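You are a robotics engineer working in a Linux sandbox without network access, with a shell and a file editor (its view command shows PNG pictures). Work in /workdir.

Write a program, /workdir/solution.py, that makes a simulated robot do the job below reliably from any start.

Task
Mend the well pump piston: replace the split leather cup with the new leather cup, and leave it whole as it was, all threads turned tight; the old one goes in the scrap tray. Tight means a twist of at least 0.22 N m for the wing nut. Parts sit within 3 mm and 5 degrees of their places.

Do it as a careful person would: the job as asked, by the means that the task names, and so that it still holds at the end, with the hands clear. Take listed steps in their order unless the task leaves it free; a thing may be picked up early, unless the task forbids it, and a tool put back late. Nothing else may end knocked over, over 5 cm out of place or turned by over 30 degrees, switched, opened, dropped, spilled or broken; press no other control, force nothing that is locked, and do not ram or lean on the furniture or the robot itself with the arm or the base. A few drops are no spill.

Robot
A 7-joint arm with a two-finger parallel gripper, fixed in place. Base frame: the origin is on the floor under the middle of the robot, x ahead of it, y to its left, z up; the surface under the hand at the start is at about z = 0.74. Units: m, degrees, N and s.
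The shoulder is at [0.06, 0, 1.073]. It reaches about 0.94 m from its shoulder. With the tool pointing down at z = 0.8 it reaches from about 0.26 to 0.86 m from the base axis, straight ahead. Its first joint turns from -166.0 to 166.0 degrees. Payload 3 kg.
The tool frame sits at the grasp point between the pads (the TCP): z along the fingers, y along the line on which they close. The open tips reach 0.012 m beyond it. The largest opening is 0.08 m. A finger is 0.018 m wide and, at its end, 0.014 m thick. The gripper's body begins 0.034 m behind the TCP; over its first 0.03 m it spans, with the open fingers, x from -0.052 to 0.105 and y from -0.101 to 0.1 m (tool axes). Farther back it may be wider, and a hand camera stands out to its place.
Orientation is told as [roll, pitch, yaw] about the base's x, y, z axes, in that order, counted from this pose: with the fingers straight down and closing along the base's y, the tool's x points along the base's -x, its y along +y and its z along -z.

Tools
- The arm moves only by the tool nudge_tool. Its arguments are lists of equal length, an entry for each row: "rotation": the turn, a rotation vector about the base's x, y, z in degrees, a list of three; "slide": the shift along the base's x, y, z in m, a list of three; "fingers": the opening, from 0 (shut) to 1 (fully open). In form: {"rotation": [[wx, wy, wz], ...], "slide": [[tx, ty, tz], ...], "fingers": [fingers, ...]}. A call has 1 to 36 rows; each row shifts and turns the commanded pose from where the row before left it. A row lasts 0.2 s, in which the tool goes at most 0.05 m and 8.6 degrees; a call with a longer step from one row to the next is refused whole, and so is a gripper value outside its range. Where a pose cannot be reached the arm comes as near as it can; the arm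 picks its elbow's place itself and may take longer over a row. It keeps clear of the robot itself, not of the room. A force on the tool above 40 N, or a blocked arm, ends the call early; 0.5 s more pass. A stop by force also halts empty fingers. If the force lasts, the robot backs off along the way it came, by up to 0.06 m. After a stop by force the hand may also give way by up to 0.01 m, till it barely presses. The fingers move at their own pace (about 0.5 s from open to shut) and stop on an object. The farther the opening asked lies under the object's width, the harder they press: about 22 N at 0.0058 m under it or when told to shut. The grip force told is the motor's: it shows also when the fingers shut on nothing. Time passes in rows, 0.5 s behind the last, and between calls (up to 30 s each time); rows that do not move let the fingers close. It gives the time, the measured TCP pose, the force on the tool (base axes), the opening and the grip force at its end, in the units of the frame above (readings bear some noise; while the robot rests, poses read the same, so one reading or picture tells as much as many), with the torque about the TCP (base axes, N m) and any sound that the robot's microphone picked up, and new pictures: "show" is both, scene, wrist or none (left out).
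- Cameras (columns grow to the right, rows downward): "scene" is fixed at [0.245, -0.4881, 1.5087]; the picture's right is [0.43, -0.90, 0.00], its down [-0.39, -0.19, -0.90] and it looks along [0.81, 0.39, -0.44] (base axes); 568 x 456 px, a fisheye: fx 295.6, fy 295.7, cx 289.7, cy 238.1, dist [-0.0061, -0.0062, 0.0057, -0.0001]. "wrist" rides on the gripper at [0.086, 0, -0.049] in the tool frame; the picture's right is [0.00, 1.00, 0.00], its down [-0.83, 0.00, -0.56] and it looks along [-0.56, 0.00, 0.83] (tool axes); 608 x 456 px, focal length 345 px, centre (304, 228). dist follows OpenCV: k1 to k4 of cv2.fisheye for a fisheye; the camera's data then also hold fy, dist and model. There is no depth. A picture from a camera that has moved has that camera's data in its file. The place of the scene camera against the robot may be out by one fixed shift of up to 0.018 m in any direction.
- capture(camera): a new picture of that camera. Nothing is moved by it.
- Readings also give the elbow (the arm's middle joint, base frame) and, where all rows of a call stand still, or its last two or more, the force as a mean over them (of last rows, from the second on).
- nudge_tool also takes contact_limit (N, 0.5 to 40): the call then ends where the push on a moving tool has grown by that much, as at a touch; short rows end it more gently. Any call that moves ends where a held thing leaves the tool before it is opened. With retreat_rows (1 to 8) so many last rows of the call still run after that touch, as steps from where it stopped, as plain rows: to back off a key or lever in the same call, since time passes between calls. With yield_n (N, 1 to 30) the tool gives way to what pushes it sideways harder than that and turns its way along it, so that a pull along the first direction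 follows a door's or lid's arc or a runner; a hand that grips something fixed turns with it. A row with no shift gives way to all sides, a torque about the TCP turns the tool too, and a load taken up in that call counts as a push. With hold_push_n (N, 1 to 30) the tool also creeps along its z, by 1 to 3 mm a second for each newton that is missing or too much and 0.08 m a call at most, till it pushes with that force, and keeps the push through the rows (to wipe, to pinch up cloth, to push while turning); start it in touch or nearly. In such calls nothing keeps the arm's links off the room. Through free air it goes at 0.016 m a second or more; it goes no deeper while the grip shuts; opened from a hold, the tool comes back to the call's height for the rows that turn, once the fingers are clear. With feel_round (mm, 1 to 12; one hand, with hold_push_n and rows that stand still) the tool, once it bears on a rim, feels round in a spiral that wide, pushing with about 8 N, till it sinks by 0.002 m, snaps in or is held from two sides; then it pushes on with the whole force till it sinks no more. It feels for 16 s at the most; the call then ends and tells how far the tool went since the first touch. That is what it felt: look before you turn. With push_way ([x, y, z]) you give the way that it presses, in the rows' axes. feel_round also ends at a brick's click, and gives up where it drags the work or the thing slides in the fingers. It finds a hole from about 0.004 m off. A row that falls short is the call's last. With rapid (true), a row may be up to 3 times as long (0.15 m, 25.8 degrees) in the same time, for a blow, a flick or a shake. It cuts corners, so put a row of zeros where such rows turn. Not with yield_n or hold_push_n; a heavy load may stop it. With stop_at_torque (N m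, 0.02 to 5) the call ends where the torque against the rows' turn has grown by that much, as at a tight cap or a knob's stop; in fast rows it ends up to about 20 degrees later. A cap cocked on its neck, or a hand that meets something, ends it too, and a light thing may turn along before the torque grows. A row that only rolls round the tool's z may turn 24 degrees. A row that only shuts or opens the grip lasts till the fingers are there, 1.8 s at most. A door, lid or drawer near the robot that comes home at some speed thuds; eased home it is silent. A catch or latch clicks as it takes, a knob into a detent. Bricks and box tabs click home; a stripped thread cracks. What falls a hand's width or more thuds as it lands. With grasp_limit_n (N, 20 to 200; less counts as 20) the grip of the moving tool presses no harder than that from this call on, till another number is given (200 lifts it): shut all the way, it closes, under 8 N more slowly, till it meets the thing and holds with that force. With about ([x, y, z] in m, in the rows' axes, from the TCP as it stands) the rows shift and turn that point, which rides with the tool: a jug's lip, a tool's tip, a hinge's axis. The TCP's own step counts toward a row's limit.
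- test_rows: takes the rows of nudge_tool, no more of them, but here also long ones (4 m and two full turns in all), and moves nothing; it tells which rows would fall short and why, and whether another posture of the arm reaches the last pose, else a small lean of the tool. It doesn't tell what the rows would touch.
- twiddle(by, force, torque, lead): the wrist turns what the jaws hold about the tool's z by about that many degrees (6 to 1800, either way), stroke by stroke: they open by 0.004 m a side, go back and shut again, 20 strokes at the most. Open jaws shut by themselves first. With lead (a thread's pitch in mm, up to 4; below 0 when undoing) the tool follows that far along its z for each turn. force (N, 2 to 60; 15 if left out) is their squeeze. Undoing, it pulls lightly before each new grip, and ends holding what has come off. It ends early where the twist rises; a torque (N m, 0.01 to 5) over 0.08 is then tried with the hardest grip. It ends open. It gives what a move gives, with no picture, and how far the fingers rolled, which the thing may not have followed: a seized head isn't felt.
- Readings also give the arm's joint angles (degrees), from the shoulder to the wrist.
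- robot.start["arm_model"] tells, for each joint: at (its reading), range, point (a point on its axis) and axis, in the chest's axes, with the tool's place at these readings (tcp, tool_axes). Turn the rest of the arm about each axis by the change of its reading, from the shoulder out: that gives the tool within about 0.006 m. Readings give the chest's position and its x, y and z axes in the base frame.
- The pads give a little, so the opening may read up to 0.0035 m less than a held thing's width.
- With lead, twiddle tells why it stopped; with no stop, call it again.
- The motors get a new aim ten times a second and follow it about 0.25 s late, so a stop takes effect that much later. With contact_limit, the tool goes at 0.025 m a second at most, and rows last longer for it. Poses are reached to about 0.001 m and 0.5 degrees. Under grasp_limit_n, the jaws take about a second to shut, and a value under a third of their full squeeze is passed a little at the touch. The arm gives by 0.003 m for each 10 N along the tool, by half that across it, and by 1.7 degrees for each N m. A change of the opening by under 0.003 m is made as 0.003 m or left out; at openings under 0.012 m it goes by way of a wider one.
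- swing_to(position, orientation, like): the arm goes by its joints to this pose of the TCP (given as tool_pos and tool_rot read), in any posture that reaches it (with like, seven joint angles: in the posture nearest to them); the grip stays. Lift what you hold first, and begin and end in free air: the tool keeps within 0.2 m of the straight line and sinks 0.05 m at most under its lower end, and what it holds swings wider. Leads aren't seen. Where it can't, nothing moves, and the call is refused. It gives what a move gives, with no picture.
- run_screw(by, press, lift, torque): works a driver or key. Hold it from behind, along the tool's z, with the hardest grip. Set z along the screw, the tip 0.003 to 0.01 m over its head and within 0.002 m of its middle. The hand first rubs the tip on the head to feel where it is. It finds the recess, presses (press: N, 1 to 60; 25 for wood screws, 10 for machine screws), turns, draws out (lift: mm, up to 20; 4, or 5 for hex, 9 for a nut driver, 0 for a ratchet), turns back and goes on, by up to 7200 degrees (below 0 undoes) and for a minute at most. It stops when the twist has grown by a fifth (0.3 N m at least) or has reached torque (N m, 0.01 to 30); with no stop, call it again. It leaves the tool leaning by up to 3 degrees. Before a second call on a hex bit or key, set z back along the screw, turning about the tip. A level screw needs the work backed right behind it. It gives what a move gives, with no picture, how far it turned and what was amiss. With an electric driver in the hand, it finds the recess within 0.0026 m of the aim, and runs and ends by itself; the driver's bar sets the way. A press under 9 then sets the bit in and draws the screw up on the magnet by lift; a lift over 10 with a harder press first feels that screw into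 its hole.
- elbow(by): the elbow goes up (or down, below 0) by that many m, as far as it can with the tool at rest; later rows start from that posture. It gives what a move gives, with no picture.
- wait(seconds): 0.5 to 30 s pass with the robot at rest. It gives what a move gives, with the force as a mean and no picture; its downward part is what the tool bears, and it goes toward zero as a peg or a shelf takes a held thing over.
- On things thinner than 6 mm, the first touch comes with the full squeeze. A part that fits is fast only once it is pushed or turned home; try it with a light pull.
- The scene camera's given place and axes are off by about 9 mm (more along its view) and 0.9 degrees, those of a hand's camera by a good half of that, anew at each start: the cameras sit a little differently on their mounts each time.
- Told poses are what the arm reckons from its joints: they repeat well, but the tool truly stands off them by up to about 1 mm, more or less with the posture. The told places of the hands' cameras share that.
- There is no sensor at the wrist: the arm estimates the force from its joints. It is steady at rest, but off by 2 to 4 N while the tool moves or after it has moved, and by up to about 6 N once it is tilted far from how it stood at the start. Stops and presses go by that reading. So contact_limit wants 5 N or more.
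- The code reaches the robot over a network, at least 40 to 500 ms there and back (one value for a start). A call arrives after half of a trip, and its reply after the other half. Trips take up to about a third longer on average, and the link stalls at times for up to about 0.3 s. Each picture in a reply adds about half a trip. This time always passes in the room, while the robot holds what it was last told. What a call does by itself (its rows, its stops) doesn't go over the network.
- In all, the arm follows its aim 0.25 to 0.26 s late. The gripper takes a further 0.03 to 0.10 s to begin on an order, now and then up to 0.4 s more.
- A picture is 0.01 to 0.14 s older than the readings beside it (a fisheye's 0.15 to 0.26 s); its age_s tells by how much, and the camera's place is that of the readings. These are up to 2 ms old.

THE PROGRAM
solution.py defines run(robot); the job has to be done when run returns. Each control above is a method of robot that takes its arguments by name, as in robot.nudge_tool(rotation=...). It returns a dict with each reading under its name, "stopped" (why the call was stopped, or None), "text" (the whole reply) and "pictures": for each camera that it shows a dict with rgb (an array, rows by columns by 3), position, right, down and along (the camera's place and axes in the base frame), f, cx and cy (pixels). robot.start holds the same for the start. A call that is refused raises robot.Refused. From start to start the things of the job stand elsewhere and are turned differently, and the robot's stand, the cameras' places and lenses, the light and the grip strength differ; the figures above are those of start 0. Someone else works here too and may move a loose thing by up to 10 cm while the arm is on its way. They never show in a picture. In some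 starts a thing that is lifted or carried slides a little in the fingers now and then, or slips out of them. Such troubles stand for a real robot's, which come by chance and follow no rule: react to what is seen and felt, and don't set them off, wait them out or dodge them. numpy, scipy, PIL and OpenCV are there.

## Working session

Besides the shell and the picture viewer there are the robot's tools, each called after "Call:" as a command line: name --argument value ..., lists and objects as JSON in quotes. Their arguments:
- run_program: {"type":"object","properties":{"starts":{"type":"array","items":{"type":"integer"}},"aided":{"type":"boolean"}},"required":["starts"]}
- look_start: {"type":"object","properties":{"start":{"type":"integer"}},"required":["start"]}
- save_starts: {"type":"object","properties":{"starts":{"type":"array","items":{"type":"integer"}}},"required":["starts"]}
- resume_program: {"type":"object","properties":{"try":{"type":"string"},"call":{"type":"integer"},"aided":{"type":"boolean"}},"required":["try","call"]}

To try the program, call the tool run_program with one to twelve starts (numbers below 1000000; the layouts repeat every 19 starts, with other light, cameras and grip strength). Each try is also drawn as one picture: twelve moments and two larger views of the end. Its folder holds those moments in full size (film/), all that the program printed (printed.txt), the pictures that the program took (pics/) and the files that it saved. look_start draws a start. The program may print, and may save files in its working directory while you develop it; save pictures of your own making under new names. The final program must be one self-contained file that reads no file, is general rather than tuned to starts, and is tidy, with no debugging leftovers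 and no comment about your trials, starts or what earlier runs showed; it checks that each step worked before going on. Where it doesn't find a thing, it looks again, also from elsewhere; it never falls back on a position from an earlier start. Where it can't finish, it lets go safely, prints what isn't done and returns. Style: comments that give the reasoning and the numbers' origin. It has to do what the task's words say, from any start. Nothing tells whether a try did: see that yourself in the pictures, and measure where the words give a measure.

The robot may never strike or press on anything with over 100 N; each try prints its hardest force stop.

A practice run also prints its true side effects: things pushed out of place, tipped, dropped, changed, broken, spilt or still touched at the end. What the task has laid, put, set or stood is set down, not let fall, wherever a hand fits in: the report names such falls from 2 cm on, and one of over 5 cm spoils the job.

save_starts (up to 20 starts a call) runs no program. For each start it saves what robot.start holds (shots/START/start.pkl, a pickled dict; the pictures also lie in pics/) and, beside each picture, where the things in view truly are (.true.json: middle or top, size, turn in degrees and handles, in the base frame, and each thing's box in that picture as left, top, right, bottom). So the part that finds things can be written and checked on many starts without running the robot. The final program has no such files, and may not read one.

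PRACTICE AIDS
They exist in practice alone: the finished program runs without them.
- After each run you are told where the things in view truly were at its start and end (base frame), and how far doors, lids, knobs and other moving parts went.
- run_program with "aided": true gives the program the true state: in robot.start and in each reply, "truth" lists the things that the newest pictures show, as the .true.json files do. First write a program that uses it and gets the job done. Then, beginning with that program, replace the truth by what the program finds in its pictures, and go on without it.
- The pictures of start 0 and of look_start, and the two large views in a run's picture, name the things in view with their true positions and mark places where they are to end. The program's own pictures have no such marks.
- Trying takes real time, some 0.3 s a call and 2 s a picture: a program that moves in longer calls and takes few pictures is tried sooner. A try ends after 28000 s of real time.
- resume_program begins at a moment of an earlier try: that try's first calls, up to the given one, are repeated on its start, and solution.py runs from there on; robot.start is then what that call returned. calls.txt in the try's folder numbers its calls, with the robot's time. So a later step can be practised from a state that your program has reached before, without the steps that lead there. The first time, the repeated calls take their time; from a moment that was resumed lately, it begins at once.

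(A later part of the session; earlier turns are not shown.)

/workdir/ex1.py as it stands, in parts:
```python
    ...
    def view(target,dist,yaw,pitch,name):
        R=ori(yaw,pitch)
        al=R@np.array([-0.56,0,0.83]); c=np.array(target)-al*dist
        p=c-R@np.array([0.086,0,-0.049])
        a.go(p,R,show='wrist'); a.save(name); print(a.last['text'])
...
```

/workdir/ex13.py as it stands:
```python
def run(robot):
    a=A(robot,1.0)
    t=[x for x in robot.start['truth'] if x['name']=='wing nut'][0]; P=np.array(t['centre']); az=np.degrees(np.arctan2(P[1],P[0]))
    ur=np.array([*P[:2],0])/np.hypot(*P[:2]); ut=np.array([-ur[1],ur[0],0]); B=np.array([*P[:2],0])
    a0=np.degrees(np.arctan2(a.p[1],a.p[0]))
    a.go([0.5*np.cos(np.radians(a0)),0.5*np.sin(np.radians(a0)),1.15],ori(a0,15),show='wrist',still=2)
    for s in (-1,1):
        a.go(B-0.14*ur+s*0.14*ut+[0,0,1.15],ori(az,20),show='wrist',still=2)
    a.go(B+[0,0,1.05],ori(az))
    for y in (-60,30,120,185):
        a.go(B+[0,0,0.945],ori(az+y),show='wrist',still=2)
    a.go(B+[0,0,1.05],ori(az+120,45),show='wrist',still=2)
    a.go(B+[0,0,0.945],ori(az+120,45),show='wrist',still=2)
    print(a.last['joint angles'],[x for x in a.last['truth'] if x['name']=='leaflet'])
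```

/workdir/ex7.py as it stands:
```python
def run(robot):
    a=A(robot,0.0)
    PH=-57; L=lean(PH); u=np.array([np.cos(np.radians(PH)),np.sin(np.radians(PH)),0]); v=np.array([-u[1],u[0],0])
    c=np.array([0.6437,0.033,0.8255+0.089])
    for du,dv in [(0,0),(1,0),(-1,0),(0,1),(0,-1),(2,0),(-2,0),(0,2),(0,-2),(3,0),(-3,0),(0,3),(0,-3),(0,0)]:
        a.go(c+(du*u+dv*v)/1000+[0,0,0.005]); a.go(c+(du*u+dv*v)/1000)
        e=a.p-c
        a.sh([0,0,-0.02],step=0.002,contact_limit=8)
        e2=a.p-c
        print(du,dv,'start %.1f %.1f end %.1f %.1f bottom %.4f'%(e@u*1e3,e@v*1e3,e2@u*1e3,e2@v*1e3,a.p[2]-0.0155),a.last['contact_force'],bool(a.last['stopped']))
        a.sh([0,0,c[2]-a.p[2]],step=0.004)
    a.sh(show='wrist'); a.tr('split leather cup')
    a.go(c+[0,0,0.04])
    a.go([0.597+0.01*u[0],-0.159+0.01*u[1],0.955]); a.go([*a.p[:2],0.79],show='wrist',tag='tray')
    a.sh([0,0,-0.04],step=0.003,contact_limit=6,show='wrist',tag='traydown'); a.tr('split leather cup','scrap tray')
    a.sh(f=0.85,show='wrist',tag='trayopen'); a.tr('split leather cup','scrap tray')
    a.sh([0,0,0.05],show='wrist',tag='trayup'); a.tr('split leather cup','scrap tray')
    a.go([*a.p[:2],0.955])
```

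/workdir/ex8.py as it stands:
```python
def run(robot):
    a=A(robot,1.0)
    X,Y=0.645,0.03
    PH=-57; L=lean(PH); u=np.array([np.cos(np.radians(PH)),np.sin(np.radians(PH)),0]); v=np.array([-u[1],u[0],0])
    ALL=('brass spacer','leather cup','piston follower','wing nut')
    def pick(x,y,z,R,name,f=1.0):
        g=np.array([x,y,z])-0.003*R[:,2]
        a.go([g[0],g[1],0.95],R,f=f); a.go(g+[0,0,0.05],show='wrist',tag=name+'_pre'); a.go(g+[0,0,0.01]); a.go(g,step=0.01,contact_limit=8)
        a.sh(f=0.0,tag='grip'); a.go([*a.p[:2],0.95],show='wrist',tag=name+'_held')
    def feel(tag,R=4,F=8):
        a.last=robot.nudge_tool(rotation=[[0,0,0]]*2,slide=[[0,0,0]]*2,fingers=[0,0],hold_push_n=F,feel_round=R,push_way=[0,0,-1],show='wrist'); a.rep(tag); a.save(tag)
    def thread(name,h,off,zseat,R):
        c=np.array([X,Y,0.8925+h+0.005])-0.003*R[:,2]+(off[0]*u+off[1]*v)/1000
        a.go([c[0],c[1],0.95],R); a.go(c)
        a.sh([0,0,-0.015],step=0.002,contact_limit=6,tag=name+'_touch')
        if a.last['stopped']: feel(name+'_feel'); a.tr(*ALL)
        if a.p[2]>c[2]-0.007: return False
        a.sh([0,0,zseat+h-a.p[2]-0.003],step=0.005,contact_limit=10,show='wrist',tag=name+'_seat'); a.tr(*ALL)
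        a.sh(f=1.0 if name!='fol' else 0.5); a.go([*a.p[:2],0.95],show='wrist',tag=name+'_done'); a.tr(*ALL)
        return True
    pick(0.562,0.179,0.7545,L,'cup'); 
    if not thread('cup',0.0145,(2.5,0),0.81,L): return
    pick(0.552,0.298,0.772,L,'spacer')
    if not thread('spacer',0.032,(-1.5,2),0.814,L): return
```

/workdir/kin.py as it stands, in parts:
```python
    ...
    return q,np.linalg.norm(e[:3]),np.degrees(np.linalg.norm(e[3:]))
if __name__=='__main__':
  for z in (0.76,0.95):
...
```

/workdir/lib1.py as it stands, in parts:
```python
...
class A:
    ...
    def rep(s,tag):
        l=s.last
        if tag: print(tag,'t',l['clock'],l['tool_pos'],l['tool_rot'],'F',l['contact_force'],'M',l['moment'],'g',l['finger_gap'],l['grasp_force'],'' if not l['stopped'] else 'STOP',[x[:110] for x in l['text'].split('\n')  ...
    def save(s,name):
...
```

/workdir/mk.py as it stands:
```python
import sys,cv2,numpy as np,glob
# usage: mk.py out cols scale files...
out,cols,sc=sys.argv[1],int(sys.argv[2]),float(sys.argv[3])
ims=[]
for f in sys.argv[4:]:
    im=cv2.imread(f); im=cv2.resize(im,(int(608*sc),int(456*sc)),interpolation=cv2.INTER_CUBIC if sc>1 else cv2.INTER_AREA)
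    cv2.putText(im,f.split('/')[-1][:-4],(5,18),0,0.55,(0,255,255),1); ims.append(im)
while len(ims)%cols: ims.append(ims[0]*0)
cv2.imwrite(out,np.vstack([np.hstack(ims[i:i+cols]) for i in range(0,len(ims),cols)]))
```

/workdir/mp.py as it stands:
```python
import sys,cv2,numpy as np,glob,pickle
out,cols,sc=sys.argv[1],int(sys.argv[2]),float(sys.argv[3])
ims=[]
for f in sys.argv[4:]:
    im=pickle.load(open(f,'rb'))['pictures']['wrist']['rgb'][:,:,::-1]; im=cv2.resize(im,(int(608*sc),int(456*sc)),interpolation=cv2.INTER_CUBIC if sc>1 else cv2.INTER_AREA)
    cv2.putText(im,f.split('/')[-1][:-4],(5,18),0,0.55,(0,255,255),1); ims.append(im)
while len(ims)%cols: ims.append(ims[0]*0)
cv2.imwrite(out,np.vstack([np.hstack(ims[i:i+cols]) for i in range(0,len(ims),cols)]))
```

View /workdir/a.png

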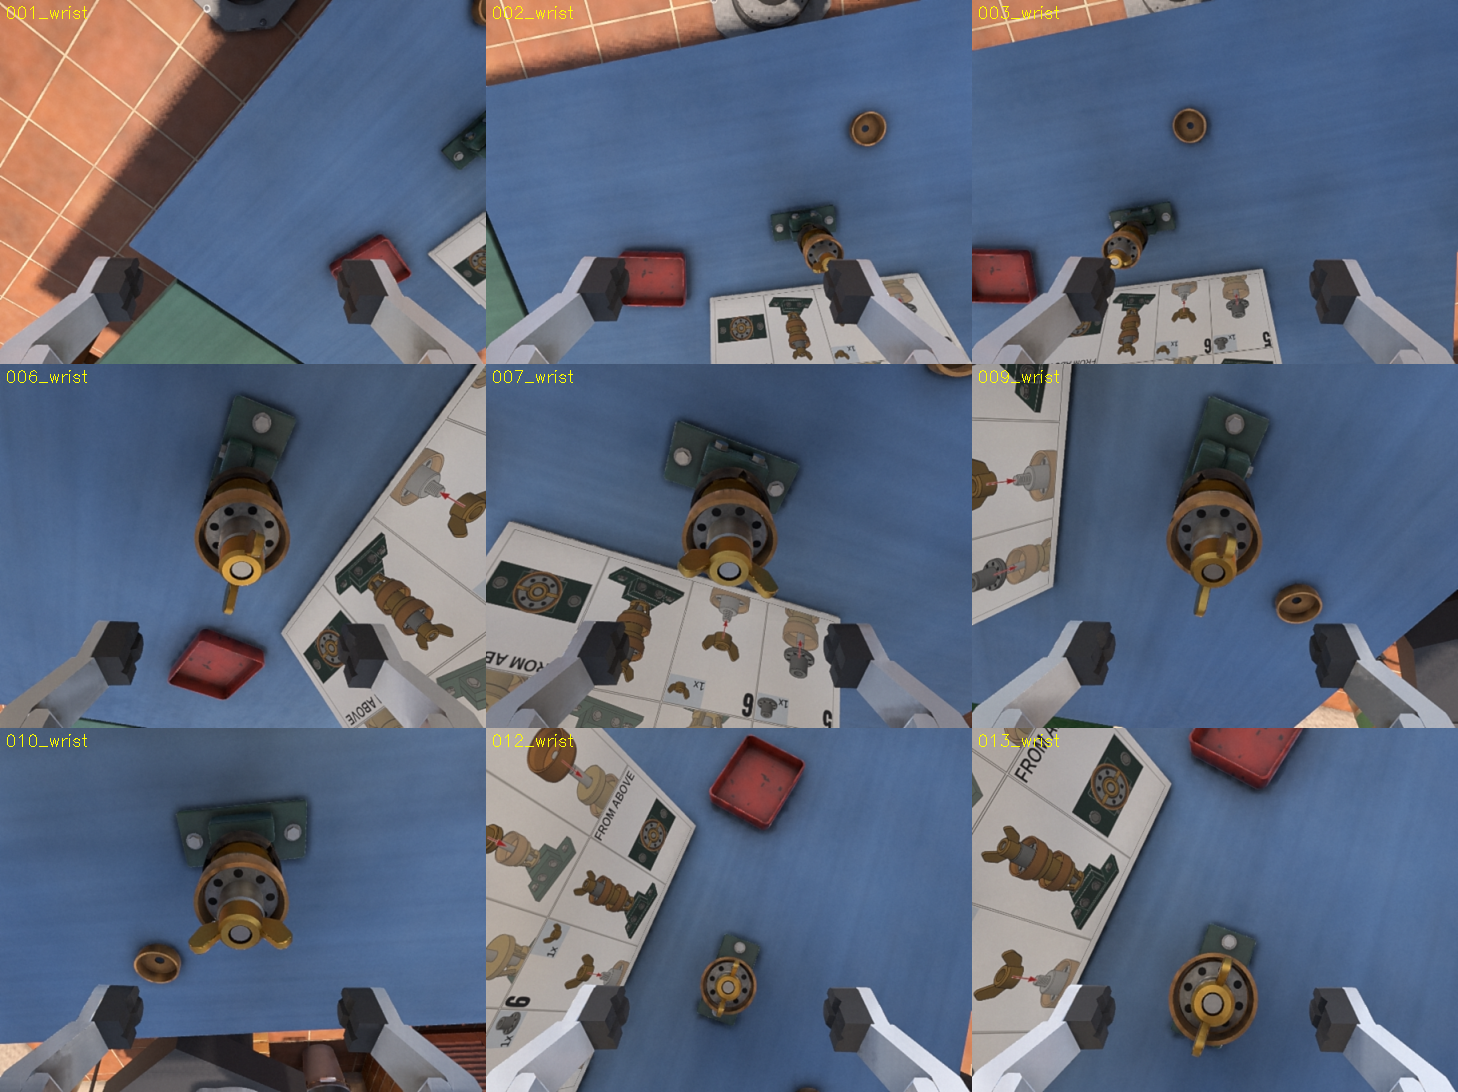

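View /workdir/b.png

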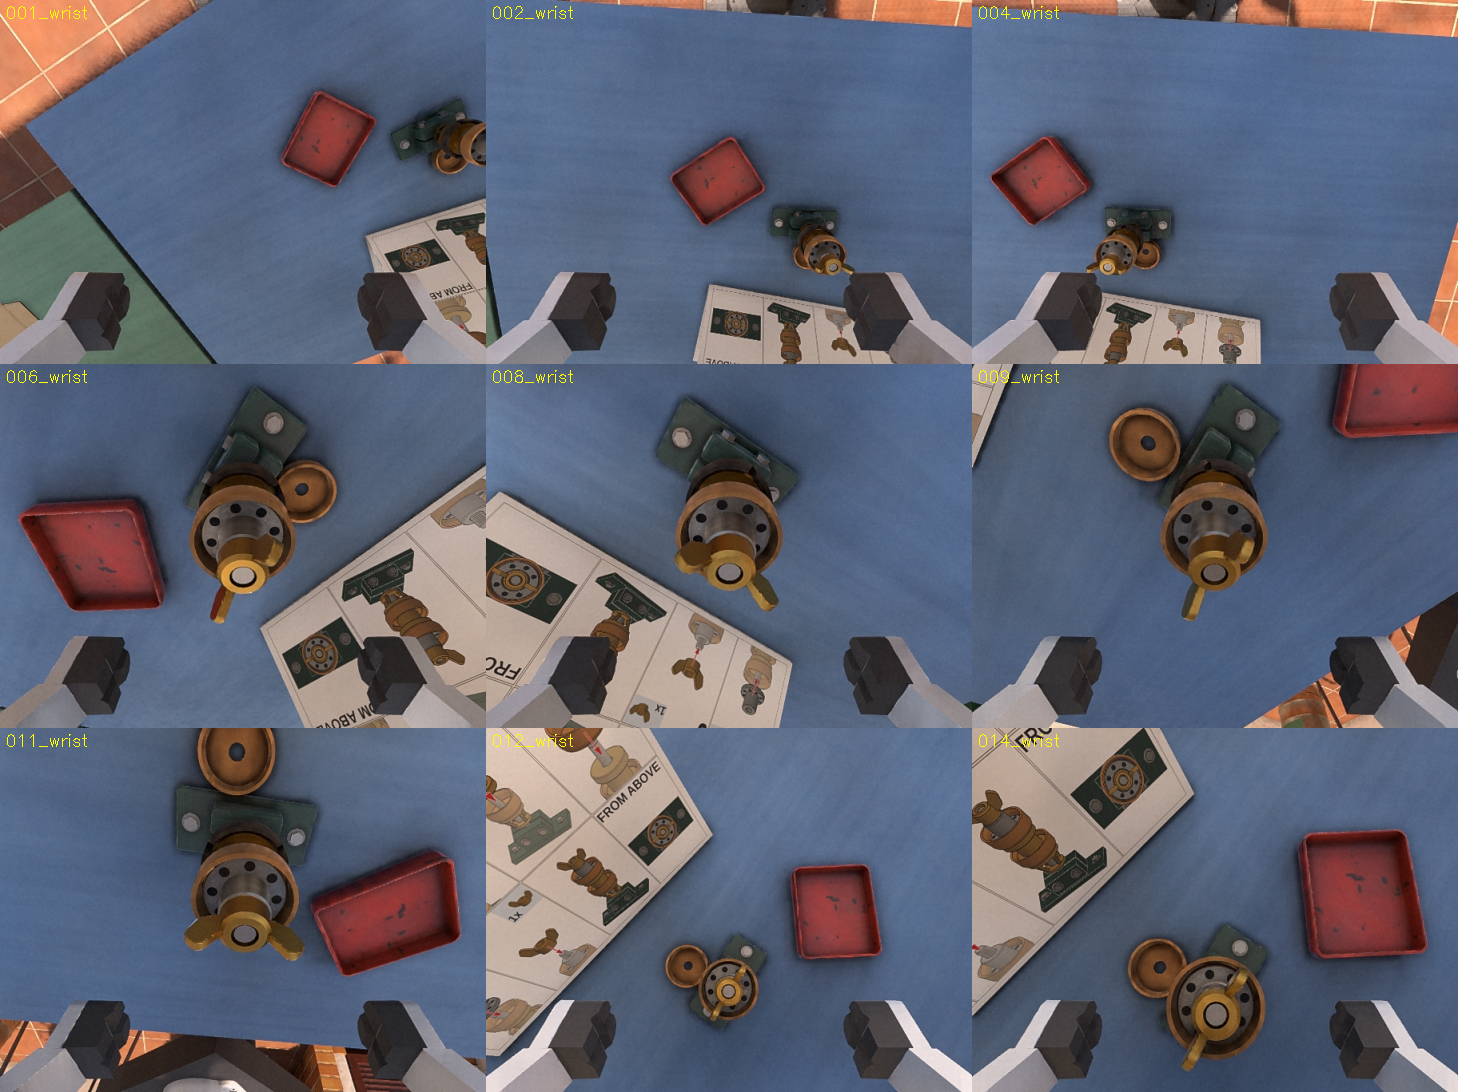

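```bash
cd /workdir && cat > col.py <<'E'
import cv2,numpy as np,glob,json
S=[0,1,3,6,7,8,9,10,11,13,14,16]
import pickle
canvas=[]
for s in S:
    fs=sorted(glob.glob(f'runs/014_start{s}/pics/*_wrist.png'))
    H=np.zeros((200,200))
    for f in fs[:4]+fs[-2:]:
        im=cv2.GaussianBlur(cv2.imread(f).astype(np.float32),(0,0),1.0)+6
        L=np.log(im); u=L[...,2]-L[...,0]; v=L[...,1]-(L[...,2]+L[...,0])/2
        H+=np.histogram2d(v.ravel(),u.ravel(),bins=200,range=[[-1,1],[-1.5,2.5]])[0]
    iv,iu=np.unravel_index(cv2.GaussianBlur(H[:,:70],(0,0),1).argmax(),(200,70))
    print(s,'table u %.2f v %.2f'%(iu/50-1.5,iv/100-1))
    c=cv2.applyColorMap((np.log1p(H)/np.log1p(H.max())*255).astype(np.uint8),cv2.COLORMAP_INFERNO)
    c=cv2.resize(c,(400,400),interpolation=cv2.INTER_NEAREST)[60:340]
    cv2.line(c,(150,0),(150,400),(90,90,90)); cv2.line(c,(0,140),(400,140),(90,90,90)); cv2.putText(c,str(s),(5,20),0,0.6,(255,255,255))
    canvas.append(c)
cv2.imwrite('a.png',np.vstack([np.hstack(canvas[i:i+4]) for i in (0,4,8)]))
E
python col.py; python mk.py b.png 4 0.6 $(for s in 1 3 6 7 8 9 10 11 14 16; do ls runs/014_start$s/pics/*_wrist.png | sed -n '3p'; done) $(for s in 1 11; do ls runs/014_start$s/pics/*_wrist.png | sed -n '9p'; done)
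```

```text
0 table u -0.56 v -0.02
1 table u -0.52 v -0.02
3 table u -0.62 v -0.01
6 table u -0.54 v -0.04
7 table u -0.72 v 0.01
8 table u -0.58 v -0.03
9 table u -0.56 v -0.02
10 table u -0.76 v -0.04
11 table u -0.58 v 0.00
13 table u -0.46 v -0.04
14 table u -0.48 v -0.04
16 table u -0.52 v 0.00
```

View /workdir/a.png

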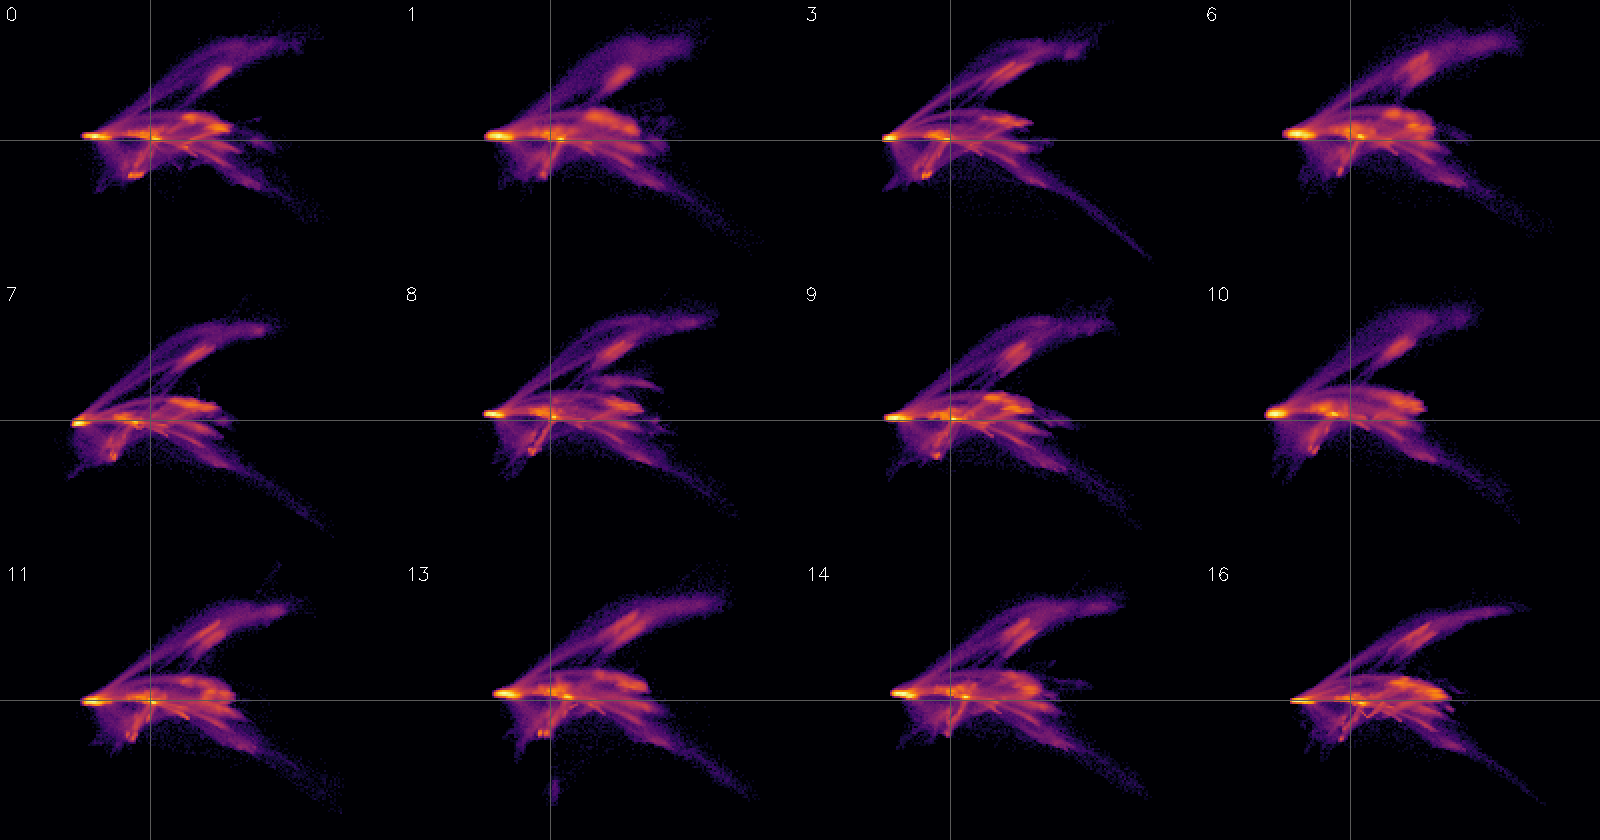

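View /workdir/b.png

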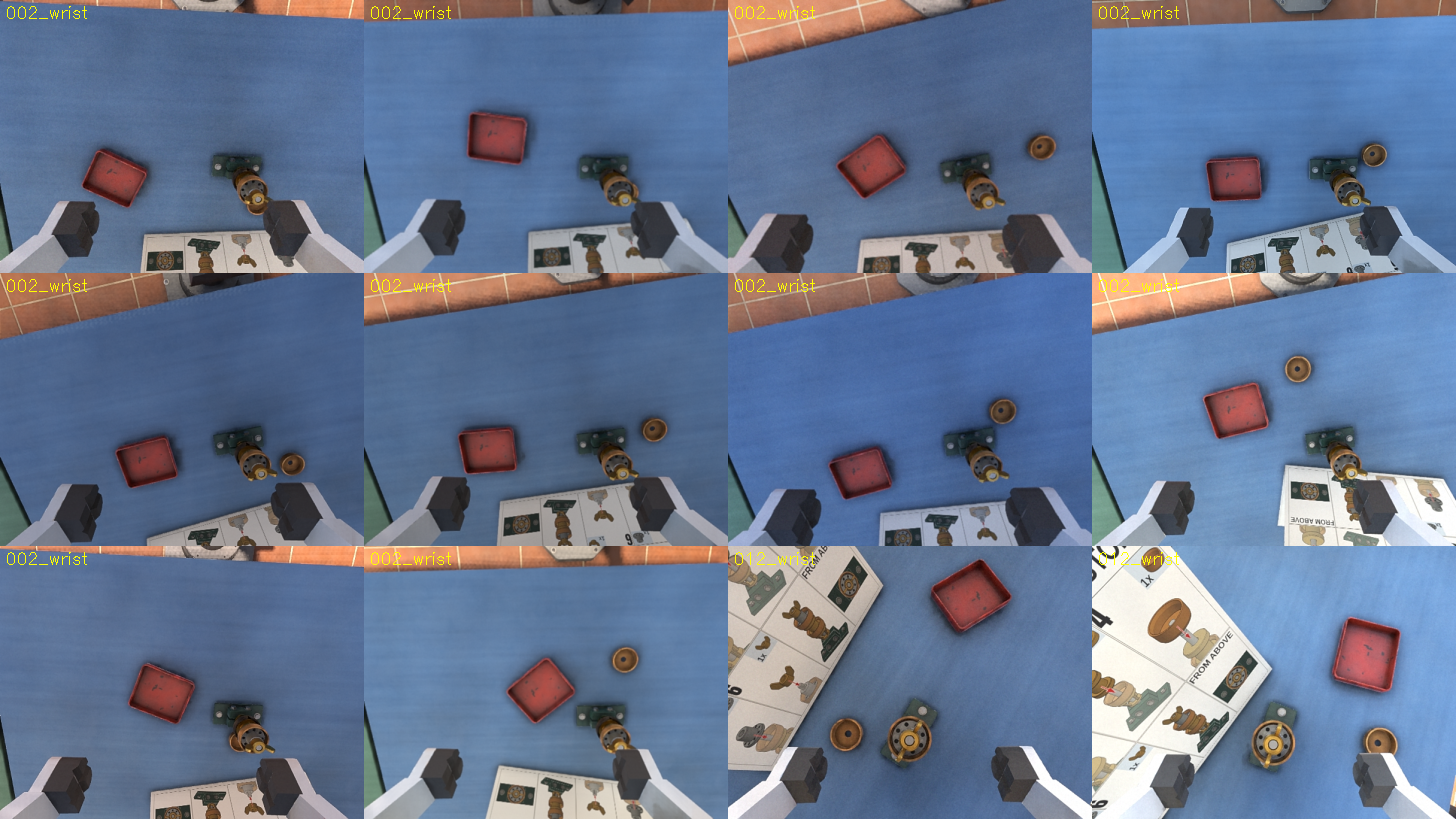

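```bash
cd /workdir && cat > vis.py <<'E'
import numpy as np, cv2
from scipy.optimize import least_squares
from scipy.spatial.transform import Rotation
TABLE=0.74
UP=np.array([0.,0,1])
def turn(v): return Rotation.from_rotvec(v).as_matrix()
class View:
    def __init__(self,pic,mount):
        self.rgb=pic['rgb'].astype(np.float32)
        self.f,self.c=pic['f'],np.array([pic['cx'],pic['cy']])
        self.told_pos=np.array(pic['position'],float)
        self.told_rot=Rotation.from_matrix(np.array([pic['right'],pic['down'],pic['along']],float).T).as_matrix()
        self.red=cv2.GaussianBlur(np.ascontiguousarray(self.rgb[...,0]),(0,0),0.7)
        self.mount(mount)
    def mount(self,m):
        self.pos=self.told_pos+self.told_rot@m[:3]
        self.rot=self.told_rot@turn(m[3:6])
    def project(self,pts):
        q=(pts-self.pos)@self.rot
        return self.c+self.f*q[...,:2]/np.maximum(q[...,2:],1e-3)
    def on_plane(self,px,point,normal=UP):
        rays=np.concatenate([(px-self.c)/self.f,np.ones(px.shape[:-1]+(1,))],-1)@self.rot.T
        return self.pos+rays*(((point-self.pos)@normal)/(rays@normal))[...,None]
    def sample(self,image,pts,nearest=False):
        px=self.project(pts).astype(np.float32)
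        return cv2.remap(image,px[...,0],px[...,1],cv2.INTER_NEAREST if nearest else cv2.INTER_LINEAR,borderMode=cv2.BORDER_CONSTANT if nearest else cv2.BORDER_REPLICATE)
def grid(centre,half,step,z):
    t=np.arange(-round(half/step),round(half/step)+1)*step
    x,y=np.meshgrid(centre[0]+t,centre[1]+t)
    return np.dstack([x,y,np.full_like(x,z)])
def match(view,rings,foot,half):
    step=max(0.0005,np.linalg.norm(view.pos-foot)/view.f*0.8)
    pad=int(0.031/step)
    t=np.arange(-pad,pad+1)*step; x,y=np.meshgrid(t,t); r=np.hypot(x,y)+1e-9
    total=0
    for h,radius,sign in rings:
        pts=grid(foot,half+pad*step,step,foot[2]+h)
        top=np.log(cv2.GaussianBlur(view.sample(view.red,pts),(0,0),0.7)+10)
        gy,gx=np.gradient(top); size=np.hypot(gx,gy)+0.03
        band=np.exp(-0.5*((r-radius)/(0.7*step))**2); band*=-sign/band.sum()
        total=total+cv2.filter2D(gx/size,-1,band*x/r)+cv2.filter2D(gy/size,-1,band*y/r)
    total=total[pad:-pad,pad:-pad]/len(rings)
    i,j=np.unravel_index(total.argmax(),total.shape)
    return np.array([*pts[i+pad,j+pad,:2],foot[2]]),total[i,j]
def edges(view,centre,axis,radius,sign,reach):
    a=np.linspace(0,2*np.pi,72,endpoint=False)
    e1=np.cross(axis,[1,0.1,0]); e1/=np.linalg.norm(e1)
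    out=np.outer(np.cos(a),e1)+np.outer(np.sin(a),np.cross(axis,e1))
    t=np.linspace(-reach,reach,25)
    pts=centre+out[:,None]*(radius+t)[:,None]
    px=view.project(pts)
    pitch=np.linalg.norm(px[:,-1]-px[:,0],axis=1)/24
    prof=cv2.GaussianBlur(view.sample(view.red,pts),(7,1),1.2,borderType=cv2.BORDER_REPLICATE)
    g=-sign*np.gradient(prof,axis=1)/pitch[:,None]
    k=g[:,1:-1].argmax(1)+1; i=np.arange(len(a))
    lo,mid,hi=g[i,k-1],g[i,k],g[i,k+1]
    ok=(mid>=np.maximum(lo,hi))&(mid>0.025*(prof[i,k]+20))&(np.abs(px[:,12]-view.c)<view.c-4).all(1)
    at=t[k]+(t[1]-t[0])*0.5*(hi-lo)/np.maximum(2*mid-lo-hi,1e-6)
    return view.project(centre+out*(radius+at)[:,None])[ok]
def misfit(view,px,centre,axis,radius):
    p=view.on_plane(px,centre,axis)-centre
    near=centre+p*(radius/np.linalg.norm(p,axis=1))[:,None]
    n=view.project(near+np.cross(axis,p)*0.01)-view.project(near)
    d=px-view.project(near)
    return (d[:,0]*n[:,1]-d[:,1]*n[:,0])/np.linalg.norm(n,axis=1)
E
cat > t1.py <<'E'
from vis import *
import glob,json,sys,time
def load(f):
    p=json.load(open(f[:-4]+'.json')); p['rgb']=cv2.imread(f)[...,::-1]; return p
RINGS=[(0.868,0.0282,1),(0.868,0.025,-1),(0.894,0.0105,1),(0.894,0.0064,-1),(0.893,0.0052,1)]
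def calibrate(views,guess):
    rings=np.array(RINGS); n=len(rings)
    seen=[match(v,RINGS,guess,0.03) for v in views]
    print('   scores',np.round([s for _,s in seen],2))
    x=np.r_[np.zeros(6),guess[:2],np.zeros(2*n)]
    spots=[p for p,_ in seen]
    sig=np.r_[[0.01]*3,[0.02]*3,1,1,[0.001]*(2*n)]
    x0=x.copy()
    for it,reach in enumerate((0.0015,0.001,0.0008)):
        obs=[[edges(v,p+(h+x[8+k])*UP,UP,r+x[8+n+k],s,reach) for k,(h,r,s) in enumerate(RINGS)] for v,p in zip(views,spots)]
        def res(x,raw=False):
            out=[]
            for v,o in zip(views,obs):
                v.mount(x)
                for k,(h,r,s) in enumerate(RINGS):
                    out.append(misfit(v,o[k],np.array([x[6],x[7],h+x[8+k]]),UP,r+x[8+n+k]))
            if raw: return out
            return np.concatenate(out+[(x-x0)/sig])
        if it==0: x=least_squares(res,x,x_scale=0.001).x
        x=least_squares(res,x,x_scale=0.001,loss='cauchy',f_scale=0.5).x
        out=res(x,True); spots=[np.array([x[6],x[7],0])]*len(views)
    print('   mount',np.round(x[:3]*1000,1),np.round(np.degrees(x[3:6]),2),'xy',x[6:8].round(4),'dz',(x[8:8+n]*1000).round(1),'dr',(x[8+n:]*1000).round(2))
    print('   med res per view',[round(float(np.median(np.abs(np.concatenate(out[i*n:i*n+n])))),2) for i in range(len(views))],'n',[sum(len(o) for o in out[k::n]) for k in range(n)])
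    return x
if __name__=='__main__':
  for s in [0,1,3,6,7,8,9,10,11,13,14,16]:
    fs=sorted(glob.glob(f'runs/014_start{s}/pics/*_wrist.png'))
    T=[x for x in json.load(open(glob.glob(f'shots/{s}/pics/*wrist*.true.json')[0]))['things']+json.load(open(glob.glob(f'shots/{s}/pics/*scene*.true.json')[0]))['things'] if x['name'] in('wing nut','split leather cup','brass spacer')]
    P=np.array([*T[0]['centre'][:2],0]); 
    views=[View(load(f),np.zeros(6)) for f in fs[-6:]]
    print(s,P,'f',views[0].f); t=time.time()
    calibrate(views,P)
E
python t1.py
```

```text
0 [0.541 0.371 0.   ] f 345.3
   scores [0.22 0.14 0.18 0.16 0.24 0.26]
   mount [  1.7   1.9 -11.7] [-0.25 -0.34 -0.5 ] xy [0.5421 0.3701] dz [ 0.1 -0.1 -1.5  0.4  0.7] dr [ 0.24  0.7   1.47 -0.18 -0.23]
   med res per view [0.33, 0.21, 0.3, 0.48, 0.2, 0.19] n [339, 373, 378, 432, 430]
1 [0.745 0.03  0.   ] f 345.3
   scores [0.25 0.24 0.23 0.22 0.24 0.25]
   mount [0.1 0.9 2.3] [-0.8   0.21 -0.07] xy [0.7448 0.0281] dz [0.6 0.3 1.2 1.  1. ] dr [ 0.27  0.77 -0.45 -0.14 -0.22]
   med res per view [0.26, 0.3, 0.28, 0.19, 0.16, 0.15] n [349, 370, 356, 432, 429]
3 [0.47  0.442 0.   ] f 345.3
   scores [0.25 0.26 0.23 0.24 0.23 0.29]
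   mount [-0.4  3.5  2.4] [ 0.15 -0.36 -0.31] xy [0.4702 0.443 ] dz [-0.1 -0.3 -1.6  0.2  0.6] dr [ 0.19  0.53  1.43 -0.22 -0.25]
   med res per view [0.29, 0.21, 0.28, 0.37, 0.32, 0.21] n [352, 362, 396, 432, 403]
6 [0.647 0.407 0.   ] f 345.3
   scores [0.14 0.15 0.13 0.14 0.16 0.12]
   mount [-0.5  1.2 16.7] [-0.18  0.83  2.79] xy [0.6478 0.4071] dz [-5.2 -3.  -4.4 -5.  -5.2] dr [ 0.72  0.53 -0.2  -0.06 -0.02]
   med res per view [1.18, 0.52, 1.0, 1.14, 0.24, 0.19] n [280, 291, 313, 256, 240]
7 [0.576 0.548 0.   ] f 345.3
   scores [0.28 0.24 0.23 0.21 0.25 0.23]
   mount [ -6.3  -4.1 -11.1] [-0.06  0.    0.59] xy [0.5745 0.5481] dz [ 0.1 -0.1 -1.2  0.7  0.6] dr [ 0.21  0.75  1.45 -0.13 -0.24]
   med res per view [0.29, 0.3, 0.24, 0.3, 0.17, 0.19] n [369, 367, 390, 432, 419]
8 [0.12  0.595 0.   ] f 345.3
   scores [0.25 0.25 0.18 0.21 0.27 0.23]
   mount [-2.8 -1.2  3.5] [-0.37  0.44  0.21] xy [0.1194 0.5962] dz [-0.5 -0.6 -1.7  0.2  0.3] dr [ 0.35  0.87  1.49 -0.13 -0.19]
   med res per view [0.29, 0.25, 0.25, 0.19, 0.18, 0.17] n [372, 367, 390, 432, 414]
9 [0.647 0.477 0.   ] f 345.3
   scores [0.28 0.17 0.24 0.23 0.25 0.31]
   mount [-2.8  0.4 -2. ] [-0.    0.36 -0.11] xy [0.6485 0.4767] dz [-0.  -0.1 -1.2  0.6  0.8] dr [ 0.35  0.81  1.56 -0.16 -0.2 ]
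   med res per view [0.27, 0.24, 0.22, 0.22, 0.24, 0.18] n [337, 362, 376, 432, 414]
10 [0.576 0.407 0.   ] f 345.3
   scores [0.15 0.15 0.11 0.15 0.21 0.15]
   mount [-0.3 -0.5 15.7] [ 0.19 -0.25  0.72] xy [0.5762 0.4058] dz [-5.3 -7.1 -4.3 -4.7 -4.4] dr [ 0.5   0.47 -0.35 -0.13 -0.13]
   med res per view [0.19, 1.18, 1.22, 1.36, 0.21, 0.18] n [323, 298, 320, 316, 262]
11 [0.576 0.406 0.   ] f 345.3
   scores [0.22 0.22 0.27 0.24 0.24 0.3 ]
   mount [ 0.7 -2.5 -2.1] [-0.46 -0.08  0.34] xy [0.5765 0.4077] dz [ 0.1  0.1 -1.3  0.6  0.7] dr [ 0.25  0.73  1.5  -0.17 -0.2 ]
   med res per view [0.22, 0.23, 0.36, 0.25, 0.2, 0.17] n [316, 367, 391, 431, 407]
13 [ 0.442 -0.399  0.   ] f 345.3
   scores [0.21 0.2  0.18 0.21 0.2  0.22]
   mount [-0.5  1.9  5.9] [-0.22  0.03 -0.48] xy [ 0.4409 -0.3985] dz [-0.4 -0.5 -1.9  0.1  0.1] dr [ 0.22  0.75  1.46 -0.15 -0.23]
   med res per view [0.26, 0.25, 0.62, 0.33, 0.18, 0.19] n [348, 368, 397, 432, 431]
14 [0.645 0.03  0.   ] f 345.3
   scores [0.24 0.22 0.19 0.19 0.21 0.29]
   mount [ 4.7 -2.5  1.5] [-0.18 -0.47 -0.27] xy [0.645  0.0284] dz [-0.5 -0.8  0.1 -0.  -0.1] dr [ 0.35  0.87 -0.42 -0.12 -0.19]
   med res per view [0.35, 0.31, 0.21, 0.41, 0.15, 0.18] n [337, 368, 350, 431, 423]
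16 [ 0.795 -0.02   0.   ] f 345.3
   scores [0.33 0.24 0.25 0.23 0.27 0.27]
   mount [ 5.3 -1.1 -8.2] [ 0.01 -0.32  0.05] xy [ 0.7939 -0.0206] dz [ 0.5  0.2 -1.1  0.7  1. ] dr [ 0.21  0.62  1.49 -0.19 -0.24]
   med res per view [0.22, 0.26, 0.22, 0.22, 0.25, 0.18] n [352, 362, 391, 432, 399]
```

```bash
cd /workdir && python - <<'E'
s=open('t1.py').read()
s=s.replace("RINGS=[(0.868,0.0282,1),(0.868,0.025,-1),(0.894,0.0105,1),(0.894,0.0064,-1),(0.893,0.0052,1)]","RINGS=[(0.868,0.02845,1),(0.868,0.02575,-1),(0.8944,0.00624,-1),(0.8936,0.005,1)]")
s=s.replace("""    seen=[match(v,RINGS,guess,0.03) for v in views]
""","""    best=-1
    for d in np.arange(-0.024,0.025,0.004):
        for v in views: v.mount(np.array([0,0,d,0,0,0]))
        tr=[match(v,RINGS,guess,0.03) for v in views]
        sc=sum(s for _,s in tr)
        print('%.2f'%(sc/6),end=' ')
        if sc>best: best,seen,dd=sc,tr,d
    for v in views: v.mount(np.array([0,0,dd,0,0,0]))
""").replace("    x0=x.copy()\n","    x0=x.copy(); x[2]=dd\n")
open('t1.py','w').write(s)
E
time python t1.py
```

```text
0 [0.541 0.371 0.   ] f 345.3
0.10 0.13 0.16 0.16 0.14 0.10 0.09 0.08 0.09 0.09 0.09 0.09 0.08    scores [0.15 0.18 0.22 0.17 0.09 0.14]
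   mount [  1.7   1.9 -11.7] [-0.24 -0.32 -0.5 ] xy [0.5421 0.3701] dz [ 0.  -0.1  0.   0.1] dr [ 0.   -0.04 -0.02 -0.03]
   med res per view [0.32, 0.2, 0.27, 0.51, 0.18, 0.17] n [342, 373, 432, 430]
1 [0.745 0.03  0.   ] f 345.3
0.08 0.09 0.08 0.09 0.10 0.14 0.17 0.17 0.13 0.09 0.09 0.09 0.09    scores [0.15 0.13 0.23 0.16 0.13 0.21]
   mount [0.1 0.8 2.3] [-0.81  0.22 -0.07] xy [0.7448 0.0281] dz [0.5 0.3 0.6 0.4] dr [ 0.04  0.05  0.03 -0.01]
   med res per view [0.25, 0.27, 0.26, 0.2, 0.15, 0.16] n [349, 370, 432, 429]
3 [0.47  0.442 0.   ] f 345.3
0.08 0.08 0.08 0.10 0.13 0.16 0.17 0.16 0.12 0.09 0.08 0.08 0.09    scores [0.17 0.14 0.22 0.18 0.11 0.19]
   mount [-0.4  3.4  2.3] [ 0.15 -0.36 -0.33] xy [0.4702 0.443 ] dz [-0.1 -0.3 -0.2  0. ] dr [-0.03 -0.21 -0.06 -0.05]
   med res per view [0.24, 0.22, 0.23, 0.37, 0.29, 0.19] n [352, 363, 432, 403]
6 [0.647 0.407 0.   ] f 345.3
0.09 0.08 0.09 0.09 0.09 0.09 0.09 0.09 0.14 0.15 0.16 0.12 0.09    scores [0.15 0.14 0.21 0.14 0.12 0.2 ]
   mount [ 0.4  2.4 14.1] [-0.02  0.32 -0.01] xy [0.6463 0.4053] dz [0.4 0.2 0.6 0.8] dr [ 0.02 -0.1  -0.05 -0.04]
   med res per view [0.37, 0.72, 0.34, 0.42, 0.31, 0.2] n [330, 367, 432, 419]
7 [0.576 0.548 0.   ] f 345.3
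0.10 0.11 0.14 0.17 0.18 0.16 0.13 0.10 0.09 0.09 0.10 0.10 0.09    scores [0.17 0.19 0.21 0.2  0.16 0.15]
   mount [ -6.3  -4.1 -11.1] [-0.04 -0.    0.57] xy [0.5745 0.5481] dz [ 0.1 -0.1  0.3  0. ] dr [-0.03 -0.    0.03 -0.05]
   med res per view [0.27, 0.27, 0.22, 0.29, 0.13, 0.2] n [369, 366, 432, 418]
8 [0.12  0.595 0.   ] f 345.3
0.09 0.08 0.08 0.08 0.09 0.14 0.18 0.20 0.16 0.12 0.09 0.08 0.09    scores [0.2  0.19 0.23 0.19 0.17 0.22]
   mount [-2.7 -1.   3.7] [-0.34  0.42  0.2 ] xy [0.1194 0.5962] dz [-0.2 -0.3  0.1 -0.1] dr [ 0.02  0.04  0.01 -0.  ]
   med res per view [0.23, 0.24, 0.21, 0.18, 0.15, 0.17] n [372, 367, 432, 414]
9 [0.647 0.477 0.   ] f 345.3
0.08 0.09 0.09 0.10 0.14 0.16 0.16 0.15 0.11 0.09 0.09 0.09 0.09    scores [0.17 0.12 0.21 0.18 0.12 0.19]
   mount [-2.9  0.3 -2.1] [-0.    0.36 -0.12] xy [0.6485 0.4767] dz [-0.2 -0.3  0.1  0.1] dr [0.15 0.1  0.02 0.02]
   med res per view [0.24, 0.22, 0.21, 0.21, 0.18, 0.16] n [334, 362, 432, 413]
10 [0.576 0.407 0.   ] f 345.3
0.09 0.08 0.08 0.09 0.08 0.08 0.10 0.13 0.17 0.18 0.15 0.10 0.09    scores [0.17 0.16 0.24 0.18 0.16 0.19]
   mount [-0.3  1.1 12. ] [ 0.26 -0.31  0.57] xy [0.5746 0.4065] dz [-0.2 -0.4 -0.2 -0.2] dr [-0.03 -0.11 -0.04 -0.  ]
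   med res per view [0.22, 0.2, 0.26, 0.34, 0.22, 0.17] n [359, 371, 432, 422]
11 [0.576 0.406 0.   ] f 345.3
0.08 0.08 0.08 0.11 0.14 0.16 0.16 0.14 0.10 0.10 0.09 0.11 0.10    scores [0.12 0.14 0.23 0.19 0.11 0.18]
   mount [ 0.7 -2.6 -2.2] [-0.46 -0.08  0.33] xy [0.5765 0.4077] dz [ 0.1 -0.   0.2  0. ] dr [ 0.03  0.01 -0.01  0.  ]
   med res per view [0.18, 0.23, 0.32, 0.22, 0.17, 0.16] n [315, 367, 431, 406]
13 [ 0.442 -0.399  0.   ] f 345.3
0.09 0.09 0.08 0.09 0.08 0.12 0.15 0.16 0.16 0.11 0.09 0.09 0.09    scores [0.16 0.17 0.2  0.22 0.09 0.14]
   mount [-0.5  2.   6.1] [-0.2   0.04 -0.47] xy [ 0.4409 -0.3985] dz [-0.2 -0.3 -0.2 -0.4] dr [-0.1  -0.06 -0.   -0.04]
   med res per view [0.24, 0.25, 0.57, 0.38, 0.16, 0.19] n [347, 368, 432, 430]
14 [0.645 0.03  0.   ] f 345.3
0.09 0.09 0.09 0.09 0.11 0.13 0.16 0.17 0.15 0.11 0.08 0.09 0.10    scores [0.17 0.18 0.2  0.18 0.14 0.18]
   mount [ 4.7 -2.2  1.8] [-0.16 -0.48 -0.28] xy [0.645  0.0283] dz [-0.2 -0.5 -0.2 -0.5] dr [-0.02  0.02  0.02 -0.01]
   med res per view [0.37, 0.27, 0.19, 0.33, 0.13, 0.17] n [336, 366, 431, 423]
16 [ 0.795 -0.02   0.   ] f 345.3
0.09 0.10 0.12 0.15 0.18 0.16 0.13 0.09 0.08 0.09 0.09 0.09 0.09    scores [0.18 0.16 0.23 0.17 0.13 0.2 ]
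   mount [ 5.3 -1.3 -8.5] [ 0.02 -0.32  0.03] xy [ 0.7939 -0.0206] dz [ 0.2 -0.   0.1  0.3] dr [ 0.03 -0.05 -0.01 -0.03]
   med res per view [0.21, 0.24, 0.21, 0.2, 0.23, 0.18] n [353, 362, 432, 399]
real	0m16.137s
user	0m27.283s
sys	0m0.124s
```

```bash
cd /workdir && sed -i 's/step=max(0.0005,np.linalg.norm(view.pos-foot)\/view.f\*0.8)/step=max(0.0004,np.linalg.norm(view.pos-foot-rings[0][0]*UP)\/view.f)/' vis.py && python t1.py | grep scores | head -4 | cut -c1-120; ls runs/007_start14/*.pkl runs/009_start14/*.pkl runs/006_start14/*.pkl runs/008_start14/*.pkl | xargs -n1 basename | tr '\n' ' '; python mp.py a.png 5 0.52 $(ls runs/007_start14/*.pkl | head -20)
```

```text
0.32 0.44 0.57 0.58 0.48 0.33 0.21 0.17 0.16 0.16 0.15 0.16 0.16    scores [0.53 0.51 0.56 0.52 0.6  0.76]
0.16 0.17 0.19 0.25 0.35 0.48 0.59 0.57 0.40 0.25 0.18 0.17 0.16    scores [0.57 0.54 0.59 0.53 0.59 0.73]
0.16 0.18 0.21 0.25 0.37 0.54 0.59 0.51 0.35 0.23 0.18 0.16 0.15    scores [0.59 0.54 0.57 0.53 0.57 0.75]
0.15 0.15 0.16 0.17 0.18 0.20 0.25 0.32 0.46 0.59 0.56 0.39 0.22    scores [0.55 0.51 0.59 0.53 0.59 0.78]
001_pull.pkl 002_pull.pkl 003_pull.pkl 004_up.pkl 001_nut_held.pkl 002_nut_rel.pkl 003_nut_above.pkl 004_fol_above.pkl 005_fol_grip.pkl 006_fol_held.pkl 007_fol_tab.pkl 008_cup_above.pkl 009_cup_grip.pkl 010_cup_held.pkl 011_cup_tab.pkl 012_spacer_above.pkl 013_spacer_grip.pkl 014_spacer_held.pkl 015_spacer_tab.pkl 016_split_above.pkl 017_split_grip.pkl 018_split_held.pkl 001_p.pkl 002_tray.pkl 003_traydown.pkl 004_trayopen.pkl 005_trayup.pkl 001_cup_pre.pkl 002_cup_held.pkl 003_cup_feel.pkl 004_cup_seat.pkl 005_cup_done.pkl 006_spacer_pre.pkl 007_spacer_held.pkl 008_spacer_feel.pkl 009_spacer_seat.pkl 010_spacer_done.pkl 
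```

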